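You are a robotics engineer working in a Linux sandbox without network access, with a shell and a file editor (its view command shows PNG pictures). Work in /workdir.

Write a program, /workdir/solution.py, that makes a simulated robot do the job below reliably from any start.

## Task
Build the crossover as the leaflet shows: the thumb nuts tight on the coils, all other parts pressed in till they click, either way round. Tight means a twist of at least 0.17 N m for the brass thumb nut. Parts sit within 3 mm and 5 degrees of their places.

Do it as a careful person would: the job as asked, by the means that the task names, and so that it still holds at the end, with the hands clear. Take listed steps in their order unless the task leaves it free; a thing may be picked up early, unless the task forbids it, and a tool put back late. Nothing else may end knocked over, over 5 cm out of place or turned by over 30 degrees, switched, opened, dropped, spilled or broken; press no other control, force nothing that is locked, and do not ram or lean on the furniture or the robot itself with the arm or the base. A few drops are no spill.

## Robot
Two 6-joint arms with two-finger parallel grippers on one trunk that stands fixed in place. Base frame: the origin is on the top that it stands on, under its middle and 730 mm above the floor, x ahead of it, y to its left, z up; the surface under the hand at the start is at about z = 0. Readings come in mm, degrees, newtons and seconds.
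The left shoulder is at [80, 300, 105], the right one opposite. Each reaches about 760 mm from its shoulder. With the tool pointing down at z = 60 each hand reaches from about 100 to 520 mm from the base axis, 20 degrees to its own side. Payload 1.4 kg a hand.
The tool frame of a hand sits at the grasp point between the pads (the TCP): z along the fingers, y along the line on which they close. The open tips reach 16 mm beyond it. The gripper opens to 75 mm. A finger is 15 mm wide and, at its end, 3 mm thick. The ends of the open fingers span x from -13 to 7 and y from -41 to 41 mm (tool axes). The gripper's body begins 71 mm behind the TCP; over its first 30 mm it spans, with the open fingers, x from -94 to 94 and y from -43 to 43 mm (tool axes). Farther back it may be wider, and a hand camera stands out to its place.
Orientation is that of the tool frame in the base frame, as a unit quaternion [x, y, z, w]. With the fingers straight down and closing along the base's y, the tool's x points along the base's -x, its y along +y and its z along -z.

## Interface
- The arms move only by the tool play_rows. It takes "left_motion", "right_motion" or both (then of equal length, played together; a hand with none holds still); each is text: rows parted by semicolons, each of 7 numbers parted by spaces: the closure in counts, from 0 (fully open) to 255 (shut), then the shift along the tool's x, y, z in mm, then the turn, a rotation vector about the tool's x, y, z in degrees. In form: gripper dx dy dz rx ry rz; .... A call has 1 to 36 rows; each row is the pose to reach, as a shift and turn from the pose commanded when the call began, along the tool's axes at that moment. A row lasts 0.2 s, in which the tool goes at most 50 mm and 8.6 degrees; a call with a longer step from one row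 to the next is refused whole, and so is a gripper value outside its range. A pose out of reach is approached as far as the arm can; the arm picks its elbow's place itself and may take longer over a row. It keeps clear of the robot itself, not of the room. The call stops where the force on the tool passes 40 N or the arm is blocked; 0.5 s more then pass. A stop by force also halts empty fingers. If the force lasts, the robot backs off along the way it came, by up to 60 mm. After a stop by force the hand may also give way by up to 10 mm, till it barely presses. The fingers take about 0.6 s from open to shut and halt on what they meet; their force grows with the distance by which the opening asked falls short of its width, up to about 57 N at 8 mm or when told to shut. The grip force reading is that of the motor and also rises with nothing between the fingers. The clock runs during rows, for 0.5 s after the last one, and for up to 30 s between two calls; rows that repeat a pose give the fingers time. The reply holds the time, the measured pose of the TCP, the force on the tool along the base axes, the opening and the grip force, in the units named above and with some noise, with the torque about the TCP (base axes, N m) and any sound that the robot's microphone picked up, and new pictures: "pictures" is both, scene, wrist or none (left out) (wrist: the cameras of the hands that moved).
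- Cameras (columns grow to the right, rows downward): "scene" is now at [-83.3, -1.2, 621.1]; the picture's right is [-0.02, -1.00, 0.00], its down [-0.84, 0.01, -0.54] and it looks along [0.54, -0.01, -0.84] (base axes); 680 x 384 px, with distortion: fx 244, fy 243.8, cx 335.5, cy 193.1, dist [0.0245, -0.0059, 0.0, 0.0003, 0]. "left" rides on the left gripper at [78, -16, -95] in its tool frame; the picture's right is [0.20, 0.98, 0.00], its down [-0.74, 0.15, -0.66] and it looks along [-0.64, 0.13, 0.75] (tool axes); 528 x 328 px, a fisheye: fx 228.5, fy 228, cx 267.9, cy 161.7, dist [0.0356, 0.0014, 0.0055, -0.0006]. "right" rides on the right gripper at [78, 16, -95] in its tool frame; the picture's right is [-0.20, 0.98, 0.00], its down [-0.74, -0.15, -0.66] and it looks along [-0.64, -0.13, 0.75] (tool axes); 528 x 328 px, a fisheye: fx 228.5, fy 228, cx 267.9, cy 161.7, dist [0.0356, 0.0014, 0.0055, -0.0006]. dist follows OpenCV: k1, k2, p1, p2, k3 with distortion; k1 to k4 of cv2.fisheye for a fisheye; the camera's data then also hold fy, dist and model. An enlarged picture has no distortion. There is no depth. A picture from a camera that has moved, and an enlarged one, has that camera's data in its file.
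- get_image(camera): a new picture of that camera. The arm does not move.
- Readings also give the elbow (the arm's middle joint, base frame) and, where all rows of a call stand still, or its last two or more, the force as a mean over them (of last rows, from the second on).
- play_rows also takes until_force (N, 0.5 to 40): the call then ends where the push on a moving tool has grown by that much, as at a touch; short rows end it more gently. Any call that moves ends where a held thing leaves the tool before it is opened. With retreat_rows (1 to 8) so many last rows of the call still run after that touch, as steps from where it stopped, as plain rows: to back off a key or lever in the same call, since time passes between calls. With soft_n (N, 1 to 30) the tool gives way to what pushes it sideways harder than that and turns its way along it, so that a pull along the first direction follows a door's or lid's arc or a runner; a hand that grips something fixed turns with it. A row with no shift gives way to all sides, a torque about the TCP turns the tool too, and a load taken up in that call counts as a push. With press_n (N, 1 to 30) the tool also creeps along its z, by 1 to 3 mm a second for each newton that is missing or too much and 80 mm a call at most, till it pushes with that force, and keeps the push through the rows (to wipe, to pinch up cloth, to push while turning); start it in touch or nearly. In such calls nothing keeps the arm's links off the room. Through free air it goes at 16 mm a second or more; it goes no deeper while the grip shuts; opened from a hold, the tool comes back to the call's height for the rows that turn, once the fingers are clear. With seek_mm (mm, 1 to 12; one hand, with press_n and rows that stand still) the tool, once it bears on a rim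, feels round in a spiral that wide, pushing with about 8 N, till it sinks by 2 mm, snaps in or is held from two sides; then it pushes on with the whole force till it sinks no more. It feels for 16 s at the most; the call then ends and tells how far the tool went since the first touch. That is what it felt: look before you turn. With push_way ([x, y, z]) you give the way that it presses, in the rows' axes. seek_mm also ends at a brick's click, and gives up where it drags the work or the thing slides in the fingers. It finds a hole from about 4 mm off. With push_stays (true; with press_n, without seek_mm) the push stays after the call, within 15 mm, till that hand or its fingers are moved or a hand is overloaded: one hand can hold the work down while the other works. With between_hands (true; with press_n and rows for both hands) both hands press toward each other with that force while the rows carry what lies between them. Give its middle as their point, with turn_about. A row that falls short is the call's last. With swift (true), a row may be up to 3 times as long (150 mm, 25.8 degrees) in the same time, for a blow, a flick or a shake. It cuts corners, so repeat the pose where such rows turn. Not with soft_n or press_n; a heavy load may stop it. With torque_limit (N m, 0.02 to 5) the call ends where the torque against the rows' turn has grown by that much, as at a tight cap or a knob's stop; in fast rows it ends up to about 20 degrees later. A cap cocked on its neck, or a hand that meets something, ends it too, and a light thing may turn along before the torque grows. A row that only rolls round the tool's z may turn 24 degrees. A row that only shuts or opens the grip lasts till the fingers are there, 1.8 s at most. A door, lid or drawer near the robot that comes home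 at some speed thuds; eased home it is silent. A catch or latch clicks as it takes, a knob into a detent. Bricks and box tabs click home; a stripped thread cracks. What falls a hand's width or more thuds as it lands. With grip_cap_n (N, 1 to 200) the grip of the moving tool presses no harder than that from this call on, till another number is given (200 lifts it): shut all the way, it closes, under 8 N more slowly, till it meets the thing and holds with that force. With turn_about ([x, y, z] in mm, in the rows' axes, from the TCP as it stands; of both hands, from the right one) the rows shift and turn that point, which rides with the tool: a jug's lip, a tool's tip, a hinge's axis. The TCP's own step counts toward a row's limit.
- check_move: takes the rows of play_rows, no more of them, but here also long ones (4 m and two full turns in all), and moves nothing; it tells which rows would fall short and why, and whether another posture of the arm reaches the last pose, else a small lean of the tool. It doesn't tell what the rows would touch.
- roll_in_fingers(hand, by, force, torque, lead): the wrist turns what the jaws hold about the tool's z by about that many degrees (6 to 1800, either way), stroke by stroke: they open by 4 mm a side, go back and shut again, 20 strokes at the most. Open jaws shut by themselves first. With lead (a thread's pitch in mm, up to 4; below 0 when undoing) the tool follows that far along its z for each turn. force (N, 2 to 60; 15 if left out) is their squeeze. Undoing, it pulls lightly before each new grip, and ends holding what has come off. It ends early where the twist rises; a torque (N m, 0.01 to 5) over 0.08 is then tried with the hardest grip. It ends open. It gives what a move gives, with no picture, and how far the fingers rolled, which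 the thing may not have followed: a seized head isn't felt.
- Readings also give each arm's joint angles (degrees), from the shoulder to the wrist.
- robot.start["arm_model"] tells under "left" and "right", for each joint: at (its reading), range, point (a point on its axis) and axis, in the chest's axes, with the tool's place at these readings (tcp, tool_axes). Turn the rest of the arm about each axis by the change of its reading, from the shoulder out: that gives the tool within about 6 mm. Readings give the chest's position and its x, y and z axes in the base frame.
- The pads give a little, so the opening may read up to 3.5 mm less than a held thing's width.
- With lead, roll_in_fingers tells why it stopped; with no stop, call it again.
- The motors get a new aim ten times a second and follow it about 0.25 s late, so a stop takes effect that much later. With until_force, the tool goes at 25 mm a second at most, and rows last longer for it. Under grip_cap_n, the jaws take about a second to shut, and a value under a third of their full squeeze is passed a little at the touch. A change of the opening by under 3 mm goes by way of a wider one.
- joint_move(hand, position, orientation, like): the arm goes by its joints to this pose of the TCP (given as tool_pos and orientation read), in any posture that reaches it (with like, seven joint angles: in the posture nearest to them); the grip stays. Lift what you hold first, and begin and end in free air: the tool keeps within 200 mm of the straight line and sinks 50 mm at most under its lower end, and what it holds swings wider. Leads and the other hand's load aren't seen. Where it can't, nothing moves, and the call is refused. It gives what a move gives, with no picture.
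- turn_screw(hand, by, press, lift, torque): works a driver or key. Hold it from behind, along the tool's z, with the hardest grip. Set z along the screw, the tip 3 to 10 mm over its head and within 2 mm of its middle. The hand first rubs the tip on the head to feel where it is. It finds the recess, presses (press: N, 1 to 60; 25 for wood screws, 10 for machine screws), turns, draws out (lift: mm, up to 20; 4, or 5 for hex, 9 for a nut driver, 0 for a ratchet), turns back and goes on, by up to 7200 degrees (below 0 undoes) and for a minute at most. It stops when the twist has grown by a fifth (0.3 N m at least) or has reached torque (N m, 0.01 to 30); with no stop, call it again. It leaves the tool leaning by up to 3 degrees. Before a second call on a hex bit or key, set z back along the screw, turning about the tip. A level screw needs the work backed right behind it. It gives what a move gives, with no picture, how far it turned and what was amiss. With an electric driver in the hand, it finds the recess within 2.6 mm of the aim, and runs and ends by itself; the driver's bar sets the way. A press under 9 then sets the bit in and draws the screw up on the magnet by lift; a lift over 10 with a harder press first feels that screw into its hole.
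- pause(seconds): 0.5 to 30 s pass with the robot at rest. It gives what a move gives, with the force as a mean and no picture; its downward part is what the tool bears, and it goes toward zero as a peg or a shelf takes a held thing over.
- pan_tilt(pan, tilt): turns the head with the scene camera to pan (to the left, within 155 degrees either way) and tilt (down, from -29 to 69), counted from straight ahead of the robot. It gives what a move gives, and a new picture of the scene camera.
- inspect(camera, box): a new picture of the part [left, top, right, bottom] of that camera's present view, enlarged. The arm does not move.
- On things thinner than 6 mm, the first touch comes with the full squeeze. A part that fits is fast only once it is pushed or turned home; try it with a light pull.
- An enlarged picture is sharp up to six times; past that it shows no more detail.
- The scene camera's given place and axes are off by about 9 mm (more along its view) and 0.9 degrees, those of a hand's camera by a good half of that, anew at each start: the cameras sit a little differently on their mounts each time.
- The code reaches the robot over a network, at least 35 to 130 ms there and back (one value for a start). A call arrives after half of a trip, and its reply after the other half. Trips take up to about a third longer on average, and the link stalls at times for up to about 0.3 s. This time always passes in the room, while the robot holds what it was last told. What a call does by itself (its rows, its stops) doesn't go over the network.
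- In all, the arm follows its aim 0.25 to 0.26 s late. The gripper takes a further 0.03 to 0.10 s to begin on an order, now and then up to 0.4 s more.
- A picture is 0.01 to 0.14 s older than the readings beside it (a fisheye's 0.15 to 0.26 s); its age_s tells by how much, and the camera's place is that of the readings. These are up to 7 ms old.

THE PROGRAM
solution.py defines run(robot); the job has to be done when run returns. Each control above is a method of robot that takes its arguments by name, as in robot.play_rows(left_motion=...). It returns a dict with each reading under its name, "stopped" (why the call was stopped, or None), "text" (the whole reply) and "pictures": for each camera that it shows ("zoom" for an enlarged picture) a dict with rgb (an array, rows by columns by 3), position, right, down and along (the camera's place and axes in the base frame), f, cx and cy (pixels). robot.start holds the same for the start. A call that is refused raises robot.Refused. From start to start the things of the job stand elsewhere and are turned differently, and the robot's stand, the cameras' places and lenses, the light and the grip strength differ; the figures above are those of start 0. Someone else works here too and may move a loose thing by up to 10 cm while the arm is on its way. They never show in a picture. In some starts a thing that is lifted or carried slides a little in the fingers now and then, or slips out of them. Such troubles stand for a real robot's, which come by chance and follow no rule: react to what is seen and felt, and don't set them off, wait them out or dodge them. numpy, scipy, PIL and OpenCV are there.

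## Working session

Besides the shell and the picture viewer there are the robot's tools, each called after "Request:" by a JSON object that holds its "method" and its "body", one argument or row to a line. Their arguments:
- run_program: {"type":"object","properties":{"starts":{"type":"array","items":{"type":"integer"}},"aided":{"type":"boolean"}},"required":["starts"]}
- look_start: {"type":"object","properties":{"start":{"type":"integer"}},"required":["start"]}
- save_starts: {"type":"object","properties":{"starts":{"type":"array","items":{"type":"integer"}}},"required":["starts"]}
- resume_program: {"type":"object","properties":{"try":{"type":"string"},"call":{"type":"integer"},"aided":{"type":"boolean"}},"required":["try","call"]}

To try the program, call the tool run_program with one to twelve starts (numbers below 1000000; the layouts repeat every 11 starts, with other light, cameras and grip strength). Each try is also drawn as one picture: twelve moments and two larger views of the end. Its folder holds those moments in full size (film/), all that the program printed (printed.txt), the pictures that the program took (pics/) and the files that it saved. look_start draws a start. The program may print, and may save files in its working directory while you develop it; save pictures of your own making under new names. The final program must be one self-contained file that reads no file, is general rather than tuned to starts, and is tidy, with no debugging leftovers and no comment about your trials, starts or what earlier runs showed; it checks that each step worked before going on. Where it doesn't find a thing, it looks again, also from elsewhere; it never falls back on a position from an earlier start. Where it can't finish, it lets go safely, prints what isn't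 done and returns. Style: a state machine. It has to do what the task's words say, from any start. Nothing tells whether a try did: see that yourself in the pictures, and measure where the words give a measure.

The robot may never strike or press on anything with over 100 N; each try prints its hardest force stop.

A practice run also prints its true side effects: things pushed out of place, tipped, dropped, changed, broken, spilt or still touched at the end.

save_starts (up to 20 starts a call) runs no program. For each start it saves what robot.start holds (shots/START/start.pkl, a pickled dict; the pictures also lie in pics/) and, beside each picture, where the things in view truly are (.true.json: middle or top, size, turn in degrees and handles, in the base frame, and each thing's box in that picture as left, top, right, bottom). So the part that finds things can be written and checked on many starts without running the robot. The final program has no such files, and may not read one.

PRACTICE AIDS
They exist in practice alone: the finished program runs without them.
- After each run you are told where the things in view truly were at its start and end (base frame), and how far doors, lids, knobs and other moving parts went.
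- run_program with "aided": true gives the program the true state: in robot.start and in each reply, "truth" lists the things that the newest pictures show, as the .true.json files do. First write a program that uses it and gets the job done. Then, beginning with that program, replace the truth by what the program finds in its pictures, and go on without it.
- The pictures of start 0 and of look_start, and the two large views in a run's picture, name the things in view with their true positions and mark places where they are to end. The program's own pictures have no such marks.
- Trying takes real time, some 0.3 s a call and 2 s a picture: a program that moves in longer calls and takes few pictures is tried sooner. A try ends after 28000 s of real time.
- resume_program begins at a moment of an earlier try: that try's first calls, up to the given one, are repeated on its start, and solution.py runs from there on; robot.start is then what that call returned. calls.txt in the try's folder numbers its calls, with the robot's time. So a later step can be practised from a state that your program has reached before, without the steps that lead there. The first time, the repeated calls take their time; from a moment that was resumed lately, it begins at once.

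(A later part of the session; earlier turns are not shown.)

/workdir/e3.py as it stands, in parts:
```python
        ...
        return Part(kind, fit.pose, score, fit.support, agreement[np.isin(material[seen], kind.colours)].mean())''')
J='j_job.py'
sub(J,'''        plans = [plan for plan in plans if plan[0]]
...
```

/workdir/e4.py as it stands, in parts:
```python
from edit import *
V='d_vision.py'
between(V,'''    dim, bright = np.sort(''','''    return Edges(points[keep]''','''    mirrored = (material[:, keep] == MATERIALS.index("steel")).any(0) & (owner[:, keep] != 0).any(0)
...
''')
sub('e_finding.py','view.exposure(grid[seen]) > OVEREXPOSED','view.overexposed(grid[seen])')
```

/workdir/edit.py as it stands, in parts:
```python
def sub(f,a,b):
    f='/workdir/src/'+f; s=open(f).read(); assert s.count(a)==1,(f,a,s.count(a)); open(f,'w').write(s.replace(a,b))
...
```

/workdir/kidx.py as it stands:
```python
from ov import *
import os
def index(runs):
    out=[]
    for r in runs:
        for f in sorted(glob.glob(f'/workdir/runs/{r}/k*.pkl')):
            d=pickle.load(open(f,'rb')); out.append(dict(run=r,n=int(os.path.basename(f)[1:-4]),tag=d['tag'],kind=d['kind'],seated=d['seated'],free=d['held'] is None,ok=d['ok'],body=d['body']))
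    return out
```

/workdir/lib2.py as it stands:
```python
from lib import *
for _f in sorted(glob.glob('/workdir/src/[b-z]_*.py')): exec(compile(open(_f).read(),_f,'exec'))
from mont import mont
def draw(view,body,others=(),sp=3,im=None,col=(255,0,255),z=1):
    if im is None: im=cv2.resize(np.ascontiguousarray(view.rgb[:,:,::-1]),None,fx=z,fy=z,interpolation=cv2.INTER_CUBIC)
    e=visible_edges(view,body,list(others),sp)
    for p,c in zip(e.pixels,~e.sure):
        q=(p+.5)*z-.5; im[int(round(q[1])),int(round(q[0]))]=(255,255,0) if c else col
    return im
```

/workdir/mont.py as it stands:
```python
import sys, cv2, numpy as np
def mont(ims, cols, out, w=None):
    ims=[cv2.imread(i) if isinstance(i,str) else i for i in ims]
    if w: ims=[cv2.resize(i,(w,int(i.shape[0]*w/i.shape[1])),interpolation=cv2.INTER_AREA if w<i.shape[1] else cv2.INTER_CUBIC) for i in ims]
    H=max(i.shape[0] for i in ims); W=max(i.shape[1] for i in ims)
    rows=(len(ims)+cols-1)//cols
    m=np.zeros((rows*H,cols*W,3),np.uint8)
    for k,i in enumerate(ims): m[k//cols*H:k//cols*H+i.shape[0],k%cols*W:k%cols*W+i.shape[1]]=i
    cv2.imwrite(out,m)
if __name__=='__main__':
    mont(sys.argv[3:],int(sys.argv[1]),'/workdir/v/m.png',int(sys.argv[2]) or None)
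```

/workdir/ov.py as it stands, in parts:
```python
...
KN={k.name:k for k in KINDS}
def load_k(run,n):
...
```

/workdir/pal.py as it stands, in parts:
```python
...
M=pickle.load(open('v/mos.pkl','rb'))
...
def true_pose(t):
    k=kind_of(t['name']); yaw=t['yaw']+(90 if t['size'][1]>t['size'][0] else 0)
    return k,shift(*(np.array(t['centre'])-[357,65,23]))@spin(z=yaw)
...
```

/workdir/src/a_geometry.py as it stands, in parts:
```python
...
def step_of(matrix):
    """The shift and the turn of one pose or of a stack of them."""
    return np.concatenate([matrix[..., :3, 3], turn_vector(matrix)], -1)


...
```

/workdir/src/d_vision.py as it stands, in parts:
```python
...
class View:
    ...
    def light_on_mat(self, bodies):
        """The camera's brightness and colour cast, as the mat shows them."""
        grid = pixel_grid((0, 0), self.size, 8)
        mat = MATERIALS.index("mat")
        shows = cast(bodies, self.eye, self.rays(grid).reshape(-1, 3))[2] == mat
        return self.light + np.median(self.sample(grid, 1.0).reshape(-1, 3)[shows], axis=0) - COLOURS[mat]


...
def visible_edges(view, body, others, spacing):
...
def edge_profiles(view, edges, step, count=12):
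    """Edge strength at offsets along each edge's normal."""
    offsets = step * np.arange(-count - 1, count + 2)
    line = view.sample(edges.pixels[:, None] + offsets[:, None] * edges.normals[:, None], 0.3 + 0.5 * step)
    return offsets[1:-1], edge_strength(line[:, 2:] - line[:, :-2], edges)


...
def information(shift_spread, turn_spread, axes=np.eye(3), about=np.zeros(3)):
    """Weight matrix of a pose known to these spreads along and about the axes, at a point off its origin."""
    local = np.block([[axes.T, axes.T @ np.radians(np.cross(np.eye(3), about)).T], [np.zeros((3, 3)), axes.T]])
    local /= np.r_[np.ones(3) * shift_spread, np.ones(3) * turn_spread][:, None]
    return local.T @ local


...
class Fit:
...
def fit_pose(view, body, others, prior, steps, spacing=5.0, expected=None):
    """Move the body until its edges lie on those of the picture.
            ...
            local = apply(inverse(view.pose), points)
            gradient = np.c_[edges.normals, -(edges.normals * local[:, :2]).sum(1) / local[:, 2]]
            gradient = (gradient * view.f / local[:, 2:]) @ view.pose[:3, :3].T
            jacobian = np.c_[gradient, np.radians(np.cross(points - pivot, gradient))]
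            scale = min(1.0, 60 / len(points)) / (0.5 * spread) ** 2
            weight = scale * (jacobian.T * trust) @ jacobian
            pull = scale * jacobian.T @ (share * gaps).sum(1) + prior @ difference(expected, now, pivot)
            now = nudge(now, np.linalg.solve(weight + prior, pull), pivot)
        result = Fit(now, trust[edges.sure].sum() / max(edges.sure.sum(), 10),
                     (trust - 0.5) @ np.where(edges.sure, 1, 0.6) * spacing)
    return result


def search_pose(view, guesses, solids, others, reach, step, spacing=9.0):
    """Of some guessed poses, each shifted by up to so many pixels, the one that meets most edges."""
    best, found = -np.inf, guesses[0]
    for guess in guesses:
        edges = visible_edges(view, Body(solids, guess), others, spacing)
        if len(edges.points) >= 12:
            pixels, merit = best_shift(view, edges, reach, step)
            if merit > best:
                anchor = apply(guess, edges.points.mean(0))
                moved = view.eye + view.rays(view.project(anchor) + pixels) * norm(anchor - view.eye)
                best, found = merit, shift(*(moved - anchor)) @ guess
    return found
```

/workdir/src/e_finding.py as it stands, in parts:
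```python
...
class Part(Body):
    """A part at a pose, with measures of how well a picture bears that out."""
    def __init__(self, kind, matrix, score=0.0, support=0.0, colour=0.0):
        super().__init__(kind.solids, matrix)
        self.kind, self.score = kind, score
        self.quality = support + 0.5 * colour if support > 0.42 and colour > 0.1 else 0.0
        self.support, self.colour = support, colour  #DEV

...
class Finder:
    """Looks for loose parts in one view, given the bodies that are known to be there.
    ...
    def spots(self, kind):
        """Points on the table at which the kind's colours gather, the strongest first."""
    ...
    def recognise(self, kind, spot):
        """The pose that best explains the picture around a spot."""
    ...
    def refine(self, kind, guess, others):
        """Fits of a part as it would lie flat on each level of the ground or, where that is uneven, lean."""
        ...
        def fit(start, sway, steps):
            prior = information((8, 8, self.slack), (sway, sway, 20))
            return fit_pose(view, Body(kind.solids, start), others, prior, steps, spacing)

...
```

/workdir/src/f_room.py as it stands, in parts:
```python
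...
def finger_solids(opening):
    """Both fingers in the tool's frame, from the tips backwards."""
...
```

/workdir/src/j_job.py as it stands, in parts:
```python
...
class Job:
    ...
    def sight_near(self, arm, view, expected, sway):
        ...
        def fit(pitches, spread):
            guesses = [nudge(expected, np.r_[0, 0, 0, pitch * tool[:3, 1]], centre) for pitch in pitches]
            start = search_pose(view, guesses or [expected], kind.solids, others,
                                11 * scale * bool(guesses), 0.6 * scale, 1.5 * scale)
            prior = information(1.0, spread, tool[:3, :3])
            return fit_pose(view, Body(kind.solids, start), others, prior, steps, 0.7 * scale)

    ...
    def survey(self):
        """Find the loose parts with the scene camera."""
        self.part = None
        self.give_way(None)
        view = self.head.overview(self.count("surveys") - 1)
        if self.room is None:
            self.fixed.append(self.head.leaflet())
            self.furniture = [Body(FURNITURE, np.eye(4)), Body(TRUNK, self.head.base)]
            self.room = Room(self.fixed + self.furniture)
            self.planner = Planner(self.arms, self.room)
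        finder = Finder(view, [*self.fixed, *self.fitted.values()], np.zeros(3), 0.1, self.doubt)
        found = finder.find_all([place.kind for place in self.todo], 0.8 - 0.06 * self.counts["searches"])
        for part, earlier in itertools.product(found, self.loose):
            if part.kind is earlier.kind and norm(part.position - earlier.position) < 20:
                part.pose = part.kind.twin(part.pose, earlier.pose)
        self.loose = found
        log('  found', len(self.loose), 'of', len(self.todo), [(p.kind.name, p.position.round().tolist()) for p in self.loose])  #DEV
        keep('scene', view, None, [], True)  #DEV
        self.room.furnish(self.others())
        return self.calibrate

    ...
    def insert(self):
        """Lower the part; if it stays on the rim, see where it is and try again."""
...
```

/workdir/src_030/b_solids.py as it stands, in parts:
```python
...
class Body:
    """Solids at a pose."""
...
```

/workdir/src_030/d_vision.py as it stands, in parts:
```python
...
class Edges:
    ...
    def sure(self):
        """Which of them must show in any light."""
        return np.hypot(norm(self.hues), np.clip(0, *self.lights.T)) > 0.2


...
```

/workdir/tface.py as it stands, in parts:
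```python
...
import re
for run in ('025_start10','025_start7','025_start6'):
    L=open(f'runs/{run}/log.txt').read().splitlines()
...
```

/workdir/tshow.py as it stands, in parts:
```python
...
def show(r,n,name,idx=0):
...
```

View /workdir/v/m.png

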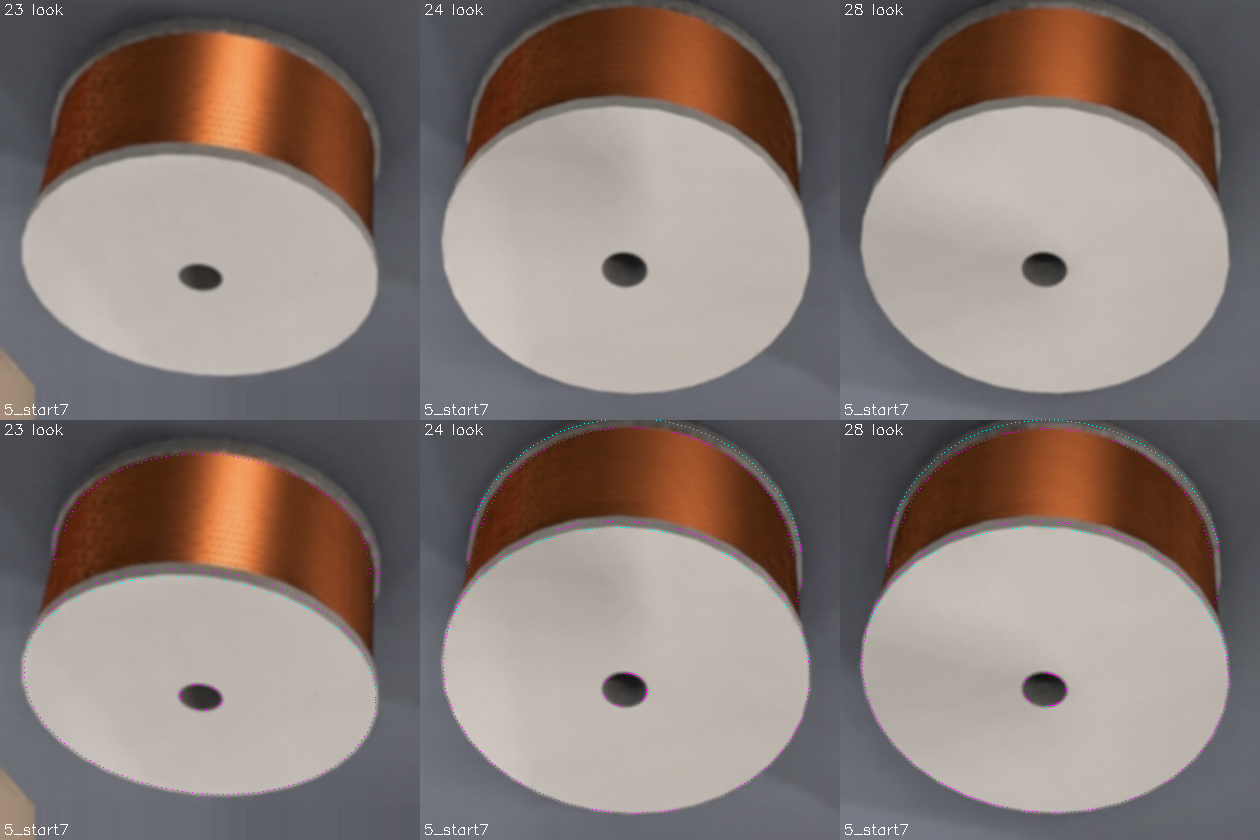

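```bash
cd /workdir && cat > tdbg.py <<'E'
from kidx import *
run='025_start7'
I=index([run]); L={}
for i in [i for i in I if i['tag']=='board' and i['kind'] is None][:14]:
    d=load_k(run,i['n']); L.setdefault(d['arm'][0],[]).append(d['view'].light_on_mat([*d['fixed'],*d['P'],Body(finger_solids(d['arm'][2])+PALM,d['tool'])]))
print({h:np.median(L[h],0) for h in L})
ims=[]
for n in (23,24,28):
    d=load_k(run,n); v=d['view']; k=KN[d['kind']]; b=d['body']; pt=b[:3,3]; v.light=np.median(L[d['arm'][0]],0)
    sc=[*d['fixed'],*[Part(KN[n],p) for n,p in d['parts']],Body(finger_solids(d['arm'][2])+PALM,d['tool'])]
    F=Finder(v,sc,pt,1.5); print(n,pt,F.spots(k)[:3].round())
    r=F.refine
    def ref(*a):
        o=r(*a); print('   guess',step_of(a[1]).round(),[(step_of(p.pose).round(1).tolist(),round(p.support,2),round(p.colour,2),round(p.score)) for p in o]); return o
    F.refine=ref; F.recognise(k,pt); F.refine(k,b,sc)
    e=visible_edges(v,Body(k.solids,b),sc,3); o,st=edge_profiles(v,e,1.0); s=st[:,10:15].max(1); a=np.ascontiguousarray(v.rgb[:,:,::-1]).copy()
    for p,su,ss in zip(e.pixels,e.sure,s): cv2.circle(a,tuple(p.round().astype(int).tolist()),1,((0,255,0) if ss>.1 else (0,0,255)) if su else (255,200,0),-1)
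    ims.append(a)
mont(ims,3,'v/m.png')
E
export OMP_NUM_THREADS=1; python tdbg.py | cut -c1-200
```

```text
{'left': array([-0.08,  0.02, -0.01], dtype=float32), 'right': array([0.  , 0.04, 0.01], dtype=float32)}
23 [ 92.75 272.61   2.45] [[ 97. 276.   4.]]
   guess [ 92. 271.   4.   0.   0.   0.] [([95.4, 277.6, -1.6, 0.3, -0.1, 4.0], np.float64(0.4), np.float64(0.91), 2355)]
   guess [ 84. 260.  18.  64.  77.  77.] [([87.9, 266.9, 7.9, 63.9, 77.1, 77.1], np.float64(0.22), np.float64(-0.21), -1277)]
   guess [ 89. 255.  18.  86.  31.  31.] [([87.4, 254.0, 19.3, 86.6, 28.6, 28.6], np.float64(0.27), np.float64(-0.22), -1122)]
   guess [ 87. 256.  18.  21. 116. 116.] [([90.9, 266.2, 7.6, 14.9, 119.6, 119.8], np.float64(0.27), np.float64(-0.25), -1344)]
   guess [ 93. 273.   2.   0.  -0.  -9.] [([94.5, 276.0, 0.2, 0.3, -0.2, -31.8], np.float64(0.32), np.float64(0.91), 2121)]
24 [ 92.05 271.11   3.48] [[ 92. 270.   4.]]
   guess [ 92. 271.   4.   0.   0.   0.] [([92.7, 276.2, -1.3, 0.2, -0.0, 16.4], np.float64(0.5), np.float64(0.89), 2835)]
   guess [ 95. 257.  18.  89.  16.  16.] [([92.5, 269.1, 5.3, 89.5, 10.7, 10.7], np.float64(0.26), np.float64(-0.19), -1315)]
   guess [ 87. 257.  18.  52.  91.  91.] [([87.0, 261.7, 13.9, 53.4, 89.7, 89.7], np.float64(0.17), np.float64(-0.33), -1899)]
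   guess [ 92. 271.   3.   0.   0.  13.] [([92.1, 272.2, 3.0, 0.4, 0.0, 21.8], np.float64(0.19), np.float64(0.86), 2155)]
28 [ 61.12 230.35   3.41] [[ 62. 231.   4.]]
   guess [ 61. 230.   4.   0.   0.   0.] [([63.0, 233.6, 0.4, 0.1, -0.1, -19.8], np.float64(0.51), np.float64(0.82), 2761)]
   guess [ 52. 222.  18.  52.  91.  91.] [([63.4, 233.1, 0.3, 45.6, 97.5, 97.4], np.float64(0.25), np.float64(-0.04), -814)]
   guess [ 58. 217.  18.  90.   0.   0.] [([59.7, 230.0, 5.5, 90.0, 2.8, 2.8], np.float64(0.23), np.float64(-0.13), -1210)]
   guess [ 61. 215.  18.  81.  47.  47.] [([60.1, 218.4, 17.8, 80.7, 47.4, 47.4], np.float64(0.15), np.float64(-0.44), -1929)]
   guess [ 61. 230.   3.   0.  -0. -18.] [([61.4, 230.8, 2.9, 0.4, -0.1, -15.7], np.float64(0.84), np.float64(0.92), 4514)]
```

View /workdir/v/m.png

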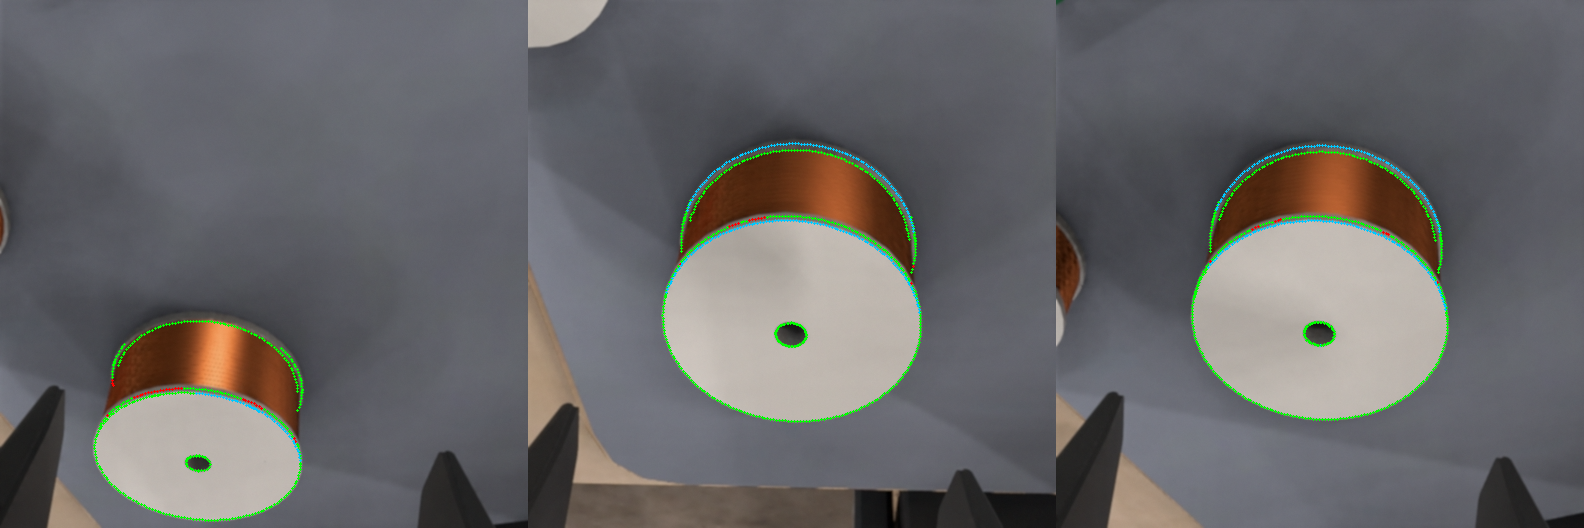

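```bash
cd /workdir && cat > e5.py <<'E'
from edit import *
V='d_vision.py'
sub(V,'''def search_pose(view''','''def fit_part(view, kind, start, others, prior, steps, spacing):
    """Fit a part; a round one is kept from spinning, which would not show."""
    if kind.round:
        prior = prior + information(np.inf, (np.inf, np.inf, 0.01), start[:3, :3])
    return fit_pose(view, Body(kind.solids, start), others, prior, steps, spacing)


def search_pose(view''')
sub('e_finding.py','return fit_pose(view, Body(kind.solids, start), others, prior, steps, spacing)','return fit_part(view, kind, start, others, prior, steps, spacing)')
sub('j_job.py','return fit_pose(view, Body(kind.solids, start), others, prior, steps, 0.7 * scale)','return fit_part(view, kind, start, others, prior, steps, 0.7 * scale)')
E
python e5.py; export OMP_NUM_THREADS=1; python tdbg.py | cut -c1-200 | grep -v "(-"; python tlook.py 024 025 | grep -v "024.*fuse"; python tshow.py "[('025_start8',1,'resistor',0),('025_start8',1,'resistor',1),('107',1,'resistor',0),('107',1,'resistor',1),('025_start8',1,'fuse')]" | cut -c1-200
```

```text
{'left': array([-0.08,  0.02, -0.01], dtype=float32), 'right': array([0.  , 0.04, 0.01], dtype=float32)}
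23 [ 92.75 272.61   2.45] [[ 97. 276.   4.]]
   guess [ 92. 271.   4.   0.   0.   0.] [([91.8, 270.7, 4.0, 0.4, -0.1, 0.0], np.float64(0.89), np.float64(0.92), 4147)]
   guess [ 93. 273.   2.   0.  -0.  -9.] [([91.9, 270.8, 3.9, 0.5, -0.1, -8.7], np.float64(0.89), np.float64(0.93), 4171)]
24 [ 92.05 271.11   3.48] [[ 92. 270.   4.]]
   guess [ 92. 271.   4.   0.   0.   0.] [([92.0, 270.6, 4.0, 0.5, -0.0, 0.0], np.float64(0.92), np.float64(0.95), 4950)]
   guess [ 92. 271.   3.   0.   0.  13.] [([92.0, 270.5, 4.0, 0.6, -0.1, 13.4], np.float64(0.93), np.float64(0.95), 4932)]
28 [ 61.12 230.35   3.41] [[ 62. 231.   4.]]
   guess [ 61. 230.   4.   0.   0.   0.] [([60.8, 229.8, 4.1, 0.4, -0.2, -0.0], np.float64(0.94), np.float64(0.94), 4952)]
   guess [ 61. 230.   3.   0.  -0. -18.] [([60.8, 229.8, 4.1, 0.6, -0.2, -17.9], np.float64(0.94), np.float64(0.94), 4929)]
104
024_start3 16 resistor [  15.5 -266.9   -3.4] old [-3.7  2.7  5. ] tilt 3/0 q 0.96/0.96 0.6s
024_start5 16 resistor [  35.4 -216.6   -3.1] old [ 0.1 -1.5 -3.2] tilt 1/0 q 0.98/0.94 0.7s
024_start5 26 terminal [-177.3   75.4   -5.8] old [-6.4 -2.2 -1.8] tilt 20/95 q 0.78/0.76 2.0s
024_start5 58 black ca [-178.4 -184.7   -6.1] old [ 3.6 -2.   6.4] tilt 5/0 q 0.75/0.87 1.2s
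025_start10 16 large co [-143.9  302.4    4.4] old [-0.5  1.3 -1.5] tilt 0/0 q 0.95/0.94 1.4s
025_start10 42 medium c [ 61.8 231.    1.3] old [-0.4  1.2 -1.6] tilt 0/0 q 0.96/0.94 0.5s
025_start10 162 fuse [-203.8 -169.4  -10.5] old [0.5 0.1 1.8] tilt 10/0 q 0.90/1.00 1.1s
025_start6 29 medium c [ 94.1 331.4   1.8] old [-0.7  1.2 -1.6] tilt 0/0 q 0.96/0.94 0.7s
025_start6 75 thumb nu [-42.9 319.7  -2.6] old [-1.4  0.8  3.7] tilt 0/0 q 0.77/0.88 0.7s
025_start7 23 large co [ 91.8 270.7   4. ] old [ 0.9  1.9 -1.5] tilt 0/0 q 0.89/0.92 0.6s
025_start7 105 thumb nu [208.4 260.  -12.3] old [-1.5 -1.   1.1] tilt 180/180 q 0.80/0.68 0.8s
025_start7 136 thumb nu [  7.8 -48.2  14.3] old [-0.2  0.2  0.2] tilt 95/94 q 0.69/0.19 3.9s
025_start8 29 medium c [ -1.1 294.6   1.3] old [ 1.4 -0.3 -1.6] tilt 0/0 q 0.97/0.93 0.5s
025_start8 63 thumb nu [-175.   -26.3  -12.3] old [ 1.2  0.2 -2.5] tilt 0/8 q 0.77/0.99 1.3s
025_start8 81 thumb nu [ 80.6 357.   -4.5] old [-1.1  0.3  4.2] tilt 0/0 q 0.85/0.92 1.2s
025_start8 resistor light [-0.01  0.09  0.06] median [ 5.55  0.04 -0.01] model  [4.63 0.19 0.01 5.32 0.1  0.01 5.48 0.04 0.01]
025_start8 resistor light [-0.01  0.09  0.06] median [ 4.96  0.2  -0.01] model  [4.63 0.19 0.01 5.32 0.1  0.01 5.48 0.04 0.01]
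107 resistor light [-0.05  0.11  0.04] median [5.56 0.03 0.01] model  [4.63 0.19 0.01 5.32 0.1  0.01 5.48 0.04 0.01]
107 resistor light [-0.05  0.11  0.04] median [4.92 0.21 0.01] model  [4.63 0.19 0.01 5.32 0.1  0.01 5.48 0.04 0.01]
025_start8 fuse light [-0.01  0.09  0.06] median [5.43 0.47 0.  ] model  [ 4.36  2.1   0.08  4.64  2.63  0.3   5.31  0.84 -0.04]
```

View /workdir/v/m.png

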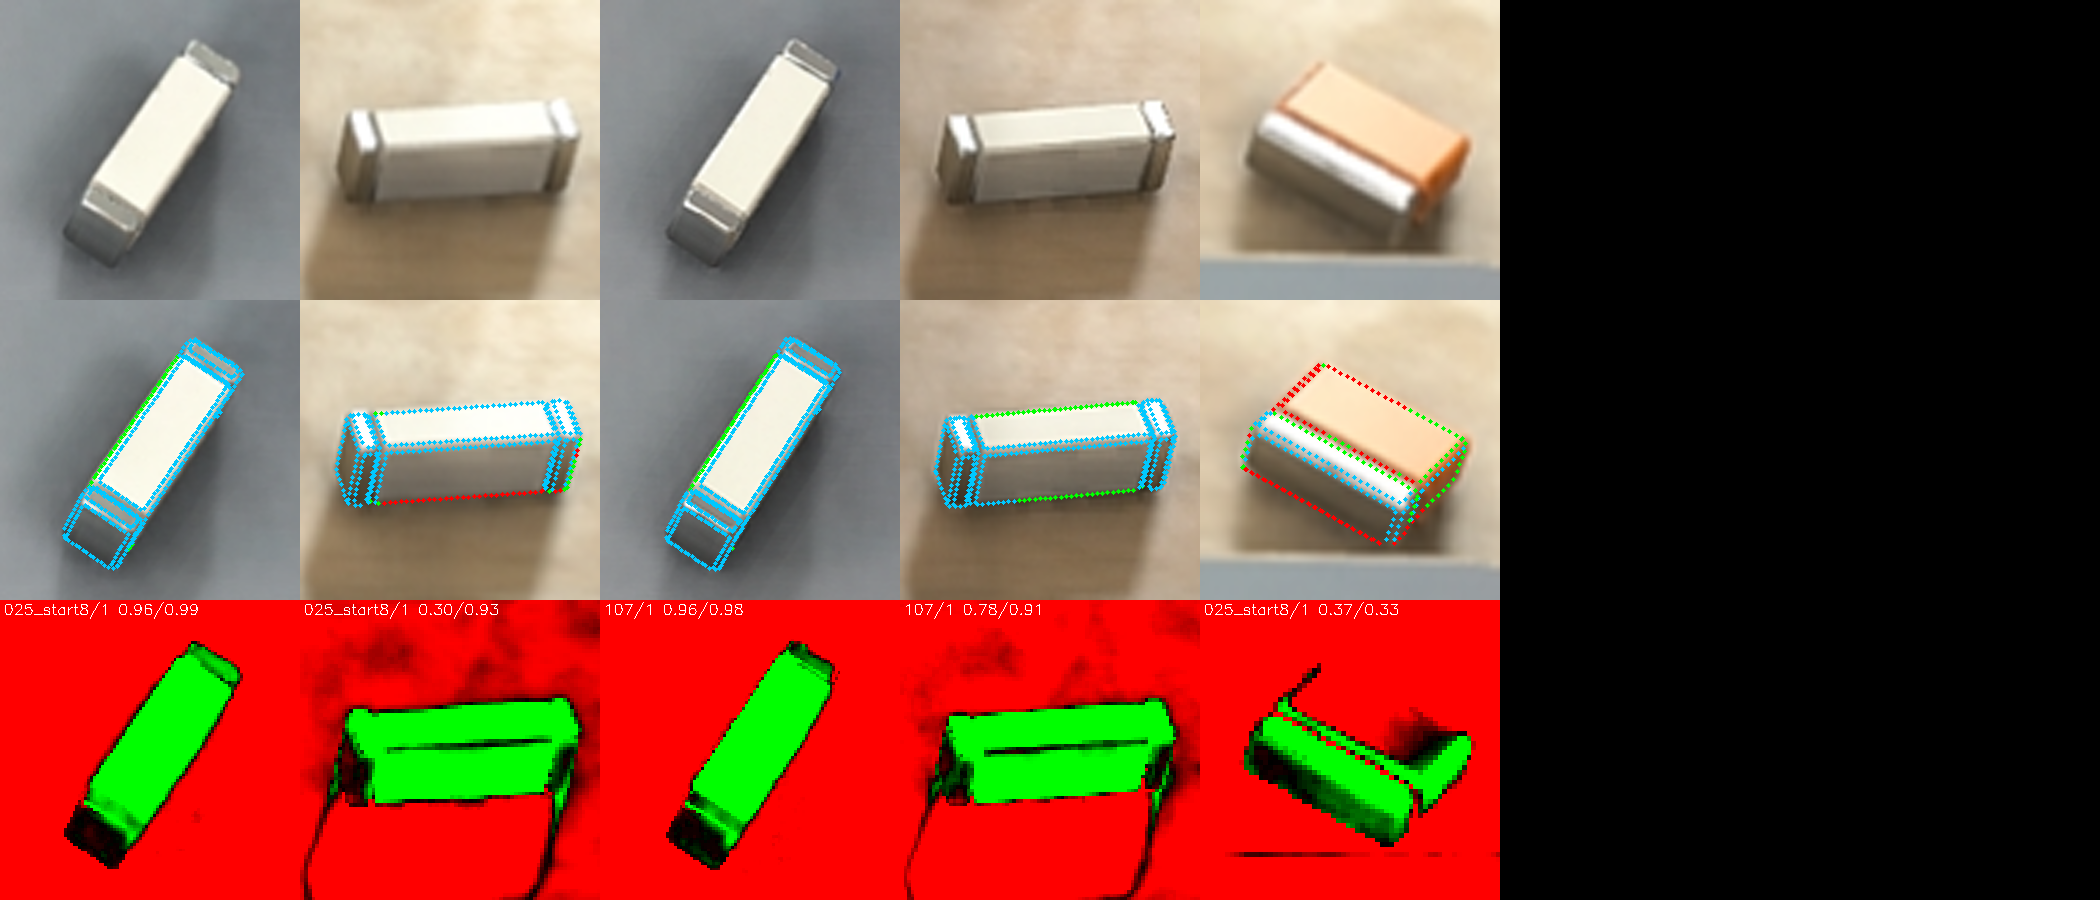

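```bash
cd /workdir && cat > e6.py <<'E'
from edit import *
V='d_vision.py'
sub(V,'''        result = Fit(now, trust[edges.sure].sum() / max(edges.sure.sum(), 10),
                     (trust - 0.5) @ np.where(edges.sure, 1, 0.6) * spacing)
''','''        counts = np.where(edges.sure, 1, 0.1 + 0.4 * trust)
        result = Fit(now, trust @ counts / max(counts.sum(), 10), (trust - 0.5) @ np.where(edges.sure, 1, 0.6) * spacing)
''')
sub('e_finding.py','if support > 0.42 and colour > 0.1 else','if support > 0.3 and colour > 0.1 else')
sub('j_job.py','0.8 - 0.06 * self.counts["searches"]','0.8 - 0.12 * min(self.counts["searches"], 3)')
E
python e6.py; export OMP_NUM_THREADS=1; time python tdet2.py 2>&1 | cut -c1-130 | sed -e 's/large c@[^ ]*:0.[0-5][^ ]*//g' -e 's/medium @[^ ]*:0.[0-5][^ ]*//g'; python tlook.py 024 025 | grep -v "024.*fuse"
```

```text
start107/1 15s n=15 tried 16 minq 1.14 false 
start107/2 18s n=15 tried 20 minq 1.09 false  resisto@-261,349:0.59/0.75
      thumb nut [-176.  -26.  -12.] e 6 tilt 9/24 dy 0 0.80/0.91
start121/1 17s n=15 tried 17 minq 1.13 false  
start121/2 21s n=15 tried 20 minq 1.14 false  
start122/1 17s n=15 tried 22 minq 0.96 false 
start122/2 19s n=15 tried 17 minq 1.08 false  resisto@-253,286:0.55/0.62
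      terminal block [-109. -336.   -2.] e 2 tilt 0/180 dy -0 0.91/0.83
start129/1 13s n=15 tried 16 minq 1.18 false 
start129/2 18s n=15 tried 24 minq 1.15 false resisto@-248,358:0.81/0.75!! resisto@208,300:0.55/0.64
      thumb nut [-176.  -26.  -12.] e 6 tilt 9/29 dy 0 0.80/0.92
    MISSED resistor [ 211. -257.  -14.] rank 0 d 9 0.92/0.98 e 1
start130/1 15s n=15 tried 17 minq 1.15 false  
start130/2 13s n=15 tried 16 minq 1.15 false 
start138/1 13s n=15 tried 16 minq 1.16 false 
start138/2 17s n=15 tried 17 minq 1.18 false resisto@-255,283:0.53/0.43 resisto@-255,283:0.53/0.43
      terminal block [-217. -284.  -13.] e 2 tilt 0/180 dy 0 0.89/0.75
start139/1 16s n=15 tried 25 minq 0.91 false 
start139/2 24s n=15 tried 31 minq 0.91 false black c@-227,338:0.31/0.87 black c@-227,338:0.31/0.87
start140/1 17s n=15 tried 16 minq 1.15 false 
start140/2 22s n=15 tried 16 minq 1.13 false 
start142/1 17s n=15 tried 16 minq 1.16 false 
      resistor [-170. -118.   -5.] e 9 tilt 25/0 dy -1 0.84/1.00
start142/2 20s n=15 tried 15 minq 1.14 false 
      resistor [-170. -118.   -5.] e 2 tilt 25/9 dy -1 0.86/0.99
start146/1 18s n=15 tried 18 minq 1.05 false  
start146/2 19s n=15 tried 17 minq 0.98 false 
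start147/1 17s n=15 tried 16 minq 1.23 false 
start147/2 19s n=15 tried 17 minq 1.22 false  
start155/1 17s n=15 tried 17 minq 1.03 false  
start155/2 23s n=15 tried 20 minq 0.99 false  
_start10/1 14s n=15 tried 16 minq 1.16 false 
      resistor [-170. -118.   -5.] e 9 tilt 25/0 dy -2 0.84/0.98
5_start6/1 14s n=15 tried 15 minq 1.11 false 
5_start7/1 13s n=15 tried 16 minq 1.12 false 
      fuse [-183. -259.  -18.] e 13 tilt 90/90 dy 0 0.71/0.85
5_start8/1 19s n=14 tried 20 minq 1.14 false  resisto@-252,283:0.42/0.68
    MISSED fuse [ 192. -330.  -18.] rank 0 d 21 0.47/0.33 e 1
mos/11 14s n=15 tried 17 minq 1.22 false  
mos/12 13s n=15 tried 16 minq 1.07 false 
mos/13 15s n=15 tried 22 minq 1.03 false resisto@217,281:0.55/0.73 
mos/14 13s n=15 tried 17 minq 1.21 false  
mos/15 13s n=15 tried 16 minq 1.13 false 
mos/16 13s n=15 tried 17 minq 1.16 false  resisto@-252,-436:0.76/0.92
mos/17 12s n=15 tried 17 minq 1.15 false resisto@-255,-427:0.50/1.00 resisto@-255,-427:0.50/1.00
mos/18 11s n=15 tried 18 minq 1.01 false  black c@-230,-382:0.51/0.95
mos/19 11s n=15 tried 16 minq 1.16 false 
mos/20 12s n=15 tried 17 minq 1.23 false  
mos/21 11s n=15 tried 16 minq 1.18 false 
104
024_start3 16 resistor [  15.5 -266.9   -3.4] old [-3.7  2.7  5. ] tilt 3/0 q 0.90/0.96 0.4s
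024_start5 16 resistor [  35.4 -216.6   -3.1] old [ 0.1 -1.5 -3.2] tilt 1/0 q 0.88/0.94 0.4s
024_start5 26 terminal [-177.3   75.4   -5.8] old [-6.4 -2.2 -1.8] tilt 20/95 q 0.73/0.76 1.8s
024_start5 58 black ca [-178.4 -184.7   -6.1] old [ 3.6 -2.   6.4] tilt 5/0 q 0.80/0.87 0.8s
025_start10 16 large co [-143.9  302.4    4.4] old [-0.5  1.3 -1.5] tilt 0/0 q 0.94/0.94 1.3s
025_start10 42 medium c [ 61.8 231.    1.3] old [-0.4  1.2 -1.6] tilt 0/0 q 0.96/0.94 0.4s
025_start10 162 fuse [-203.8 -169.4  -10.5] old [0.5 0.1 1.8] tilt 10/0 q 0.85/1.00 0.8s
025_start6 29 medium c [ 94.1 331.4   1.8] old [-0.7  1.2 -1.6] tilt 0/0 q 0.95/0.94 0.6s
025_start6 75 thumb nu [-42.9 319.7  -2.6] old [-1.4  0.8  3.7] tilt 0/0 q 0.78/0.88 0.4s
025_start7 23 large co [ 91.8 270.7   4. ] old [ 0.9  1.9 -1.5] tilt 0/0 q 0.88/0.92 0.4s
025_start7 105 thumb nu [208.4 260.  -12.3] old [-1.5 -1.   1.1] tilt 180/180 q 0.80/0.68 0.6s
025_start7 136 thumb nu [  7.8 -48.2  14.3] old [-0.2  0.2  0.2] tilt 95/94 q 0.69/0.19 3.3s
025_start8 29 medium c [ -1.1 294.6   1.3] old [ 1.4 -0.3 -1.6] tilt 0/0 q 0.96/0.93 0.4s
025_start8 63 thumb nu [-175.   -26.3  -12.3] old [ 1.2  0.2 -2.5] tilt 0/8 q 0.78/0.99 1.1s
025_start8 81 thumb nu [ 80.6 357.   -4.5] old [-1.1  0.3  4.2] tilt 0/0 q 0.85/0.92 1.2s
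real	5m17.715s
user	9m59.158s
sys	0m10.073s
```

```bash
cd /workdir && sed -e "s/025_start7/024_start5/" -e "s/for n in (23,24,28)/for n in (26,)/" -e "s/np.float64//" tdbg.py > tdbg2.py; export OMP_NUM_THREADS=1; python tdbg2.py | sed -e 's/np.float64//g' | cut -c1-220; python - <<'E'
import sys; sys.path.insert(0,'/workdir')
from lib2 import *
import pal
for t in pal.M[16]['truth']:
    if 'terminal' in t['name']: print(t, step_of(pal.true_pose(t)[1]))
E
```

```text
{'left': array([-0.09,  0.12,  0.1 ], dtype=float32), 'right': array([-0.07,  0.26,  0.07], dtype=float32)}
26 [-183.73   73.16   -7.63] [[-173.   77.   -1.]]
   guess [-183.   72.   -5.   -4.  -24.   20.] [([-183.5, 73.3, -6.8, 3.0, -19.9, 18.3], (0.88), (0.97), 1009)]
   guess [-185.   72.   -8.   -2.  -12.   20.] [([-183.5, 73.3, -6.9, 2.9, -20.1, 18.3], (0.87), (0.98), 972)]
   guess [-189.   70.  -12.    0.    0.   20.] [([-188.9, 70.7, -15.2, -0.0, -0.1, 16.2], (0.63), (0.78), 553), ([-183.5, 73.4, -6.7, 3.5, -19.9, 18.4], (0.87), (0.95), 965)]
   guess [-177.   75.   -4. -127.    0.  127.] [([-179.4, 74.6, -11.2, 118.0, 17.5, -117.8], (0.66), (0.74), 412), ([-177.4, 75.2, -6.0, 123.6, 16.4, -110.6], (0.73), (0.75), 504)]
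   guess [-184.   73.  -11.  177.   31.    0.] [([-189.0, 69.7, -22.9, -178.3, -24.3, -0.1], (0.74), (0.65), 451), ([-183.4, 73.4, -6.1, -172.2, -28.0, -31.2], (0.82), (0.74), 668)]
   guess [-184.   73.   -8.    3.  -20.   18.] [([-183.4, 73.4, -6.4, 3.2, -20.2, 18.4], (0.88), (0.97), 993)]
{'name': 'green terminal block', 'centre': [174.0, 139.0, 16.0], 'size': [16.0, 36.0, 20.0], 'yaw': -71.0, 'tilt': 21, 'foot_top_z': [0.0, 31.0]} [-183.   74.   -7.    0.    0.   19.]
{'name': 'green terminal block', 'centre': [260.0, -297.0, 21.0], 'size': [16.0, 36.0, 20.0], 'yaw': 36.0, 'tilt': 0, 'foot_top_z': [11.0, 31.0]} [ -97. -362.   -2.    0.    0.  126.]
```

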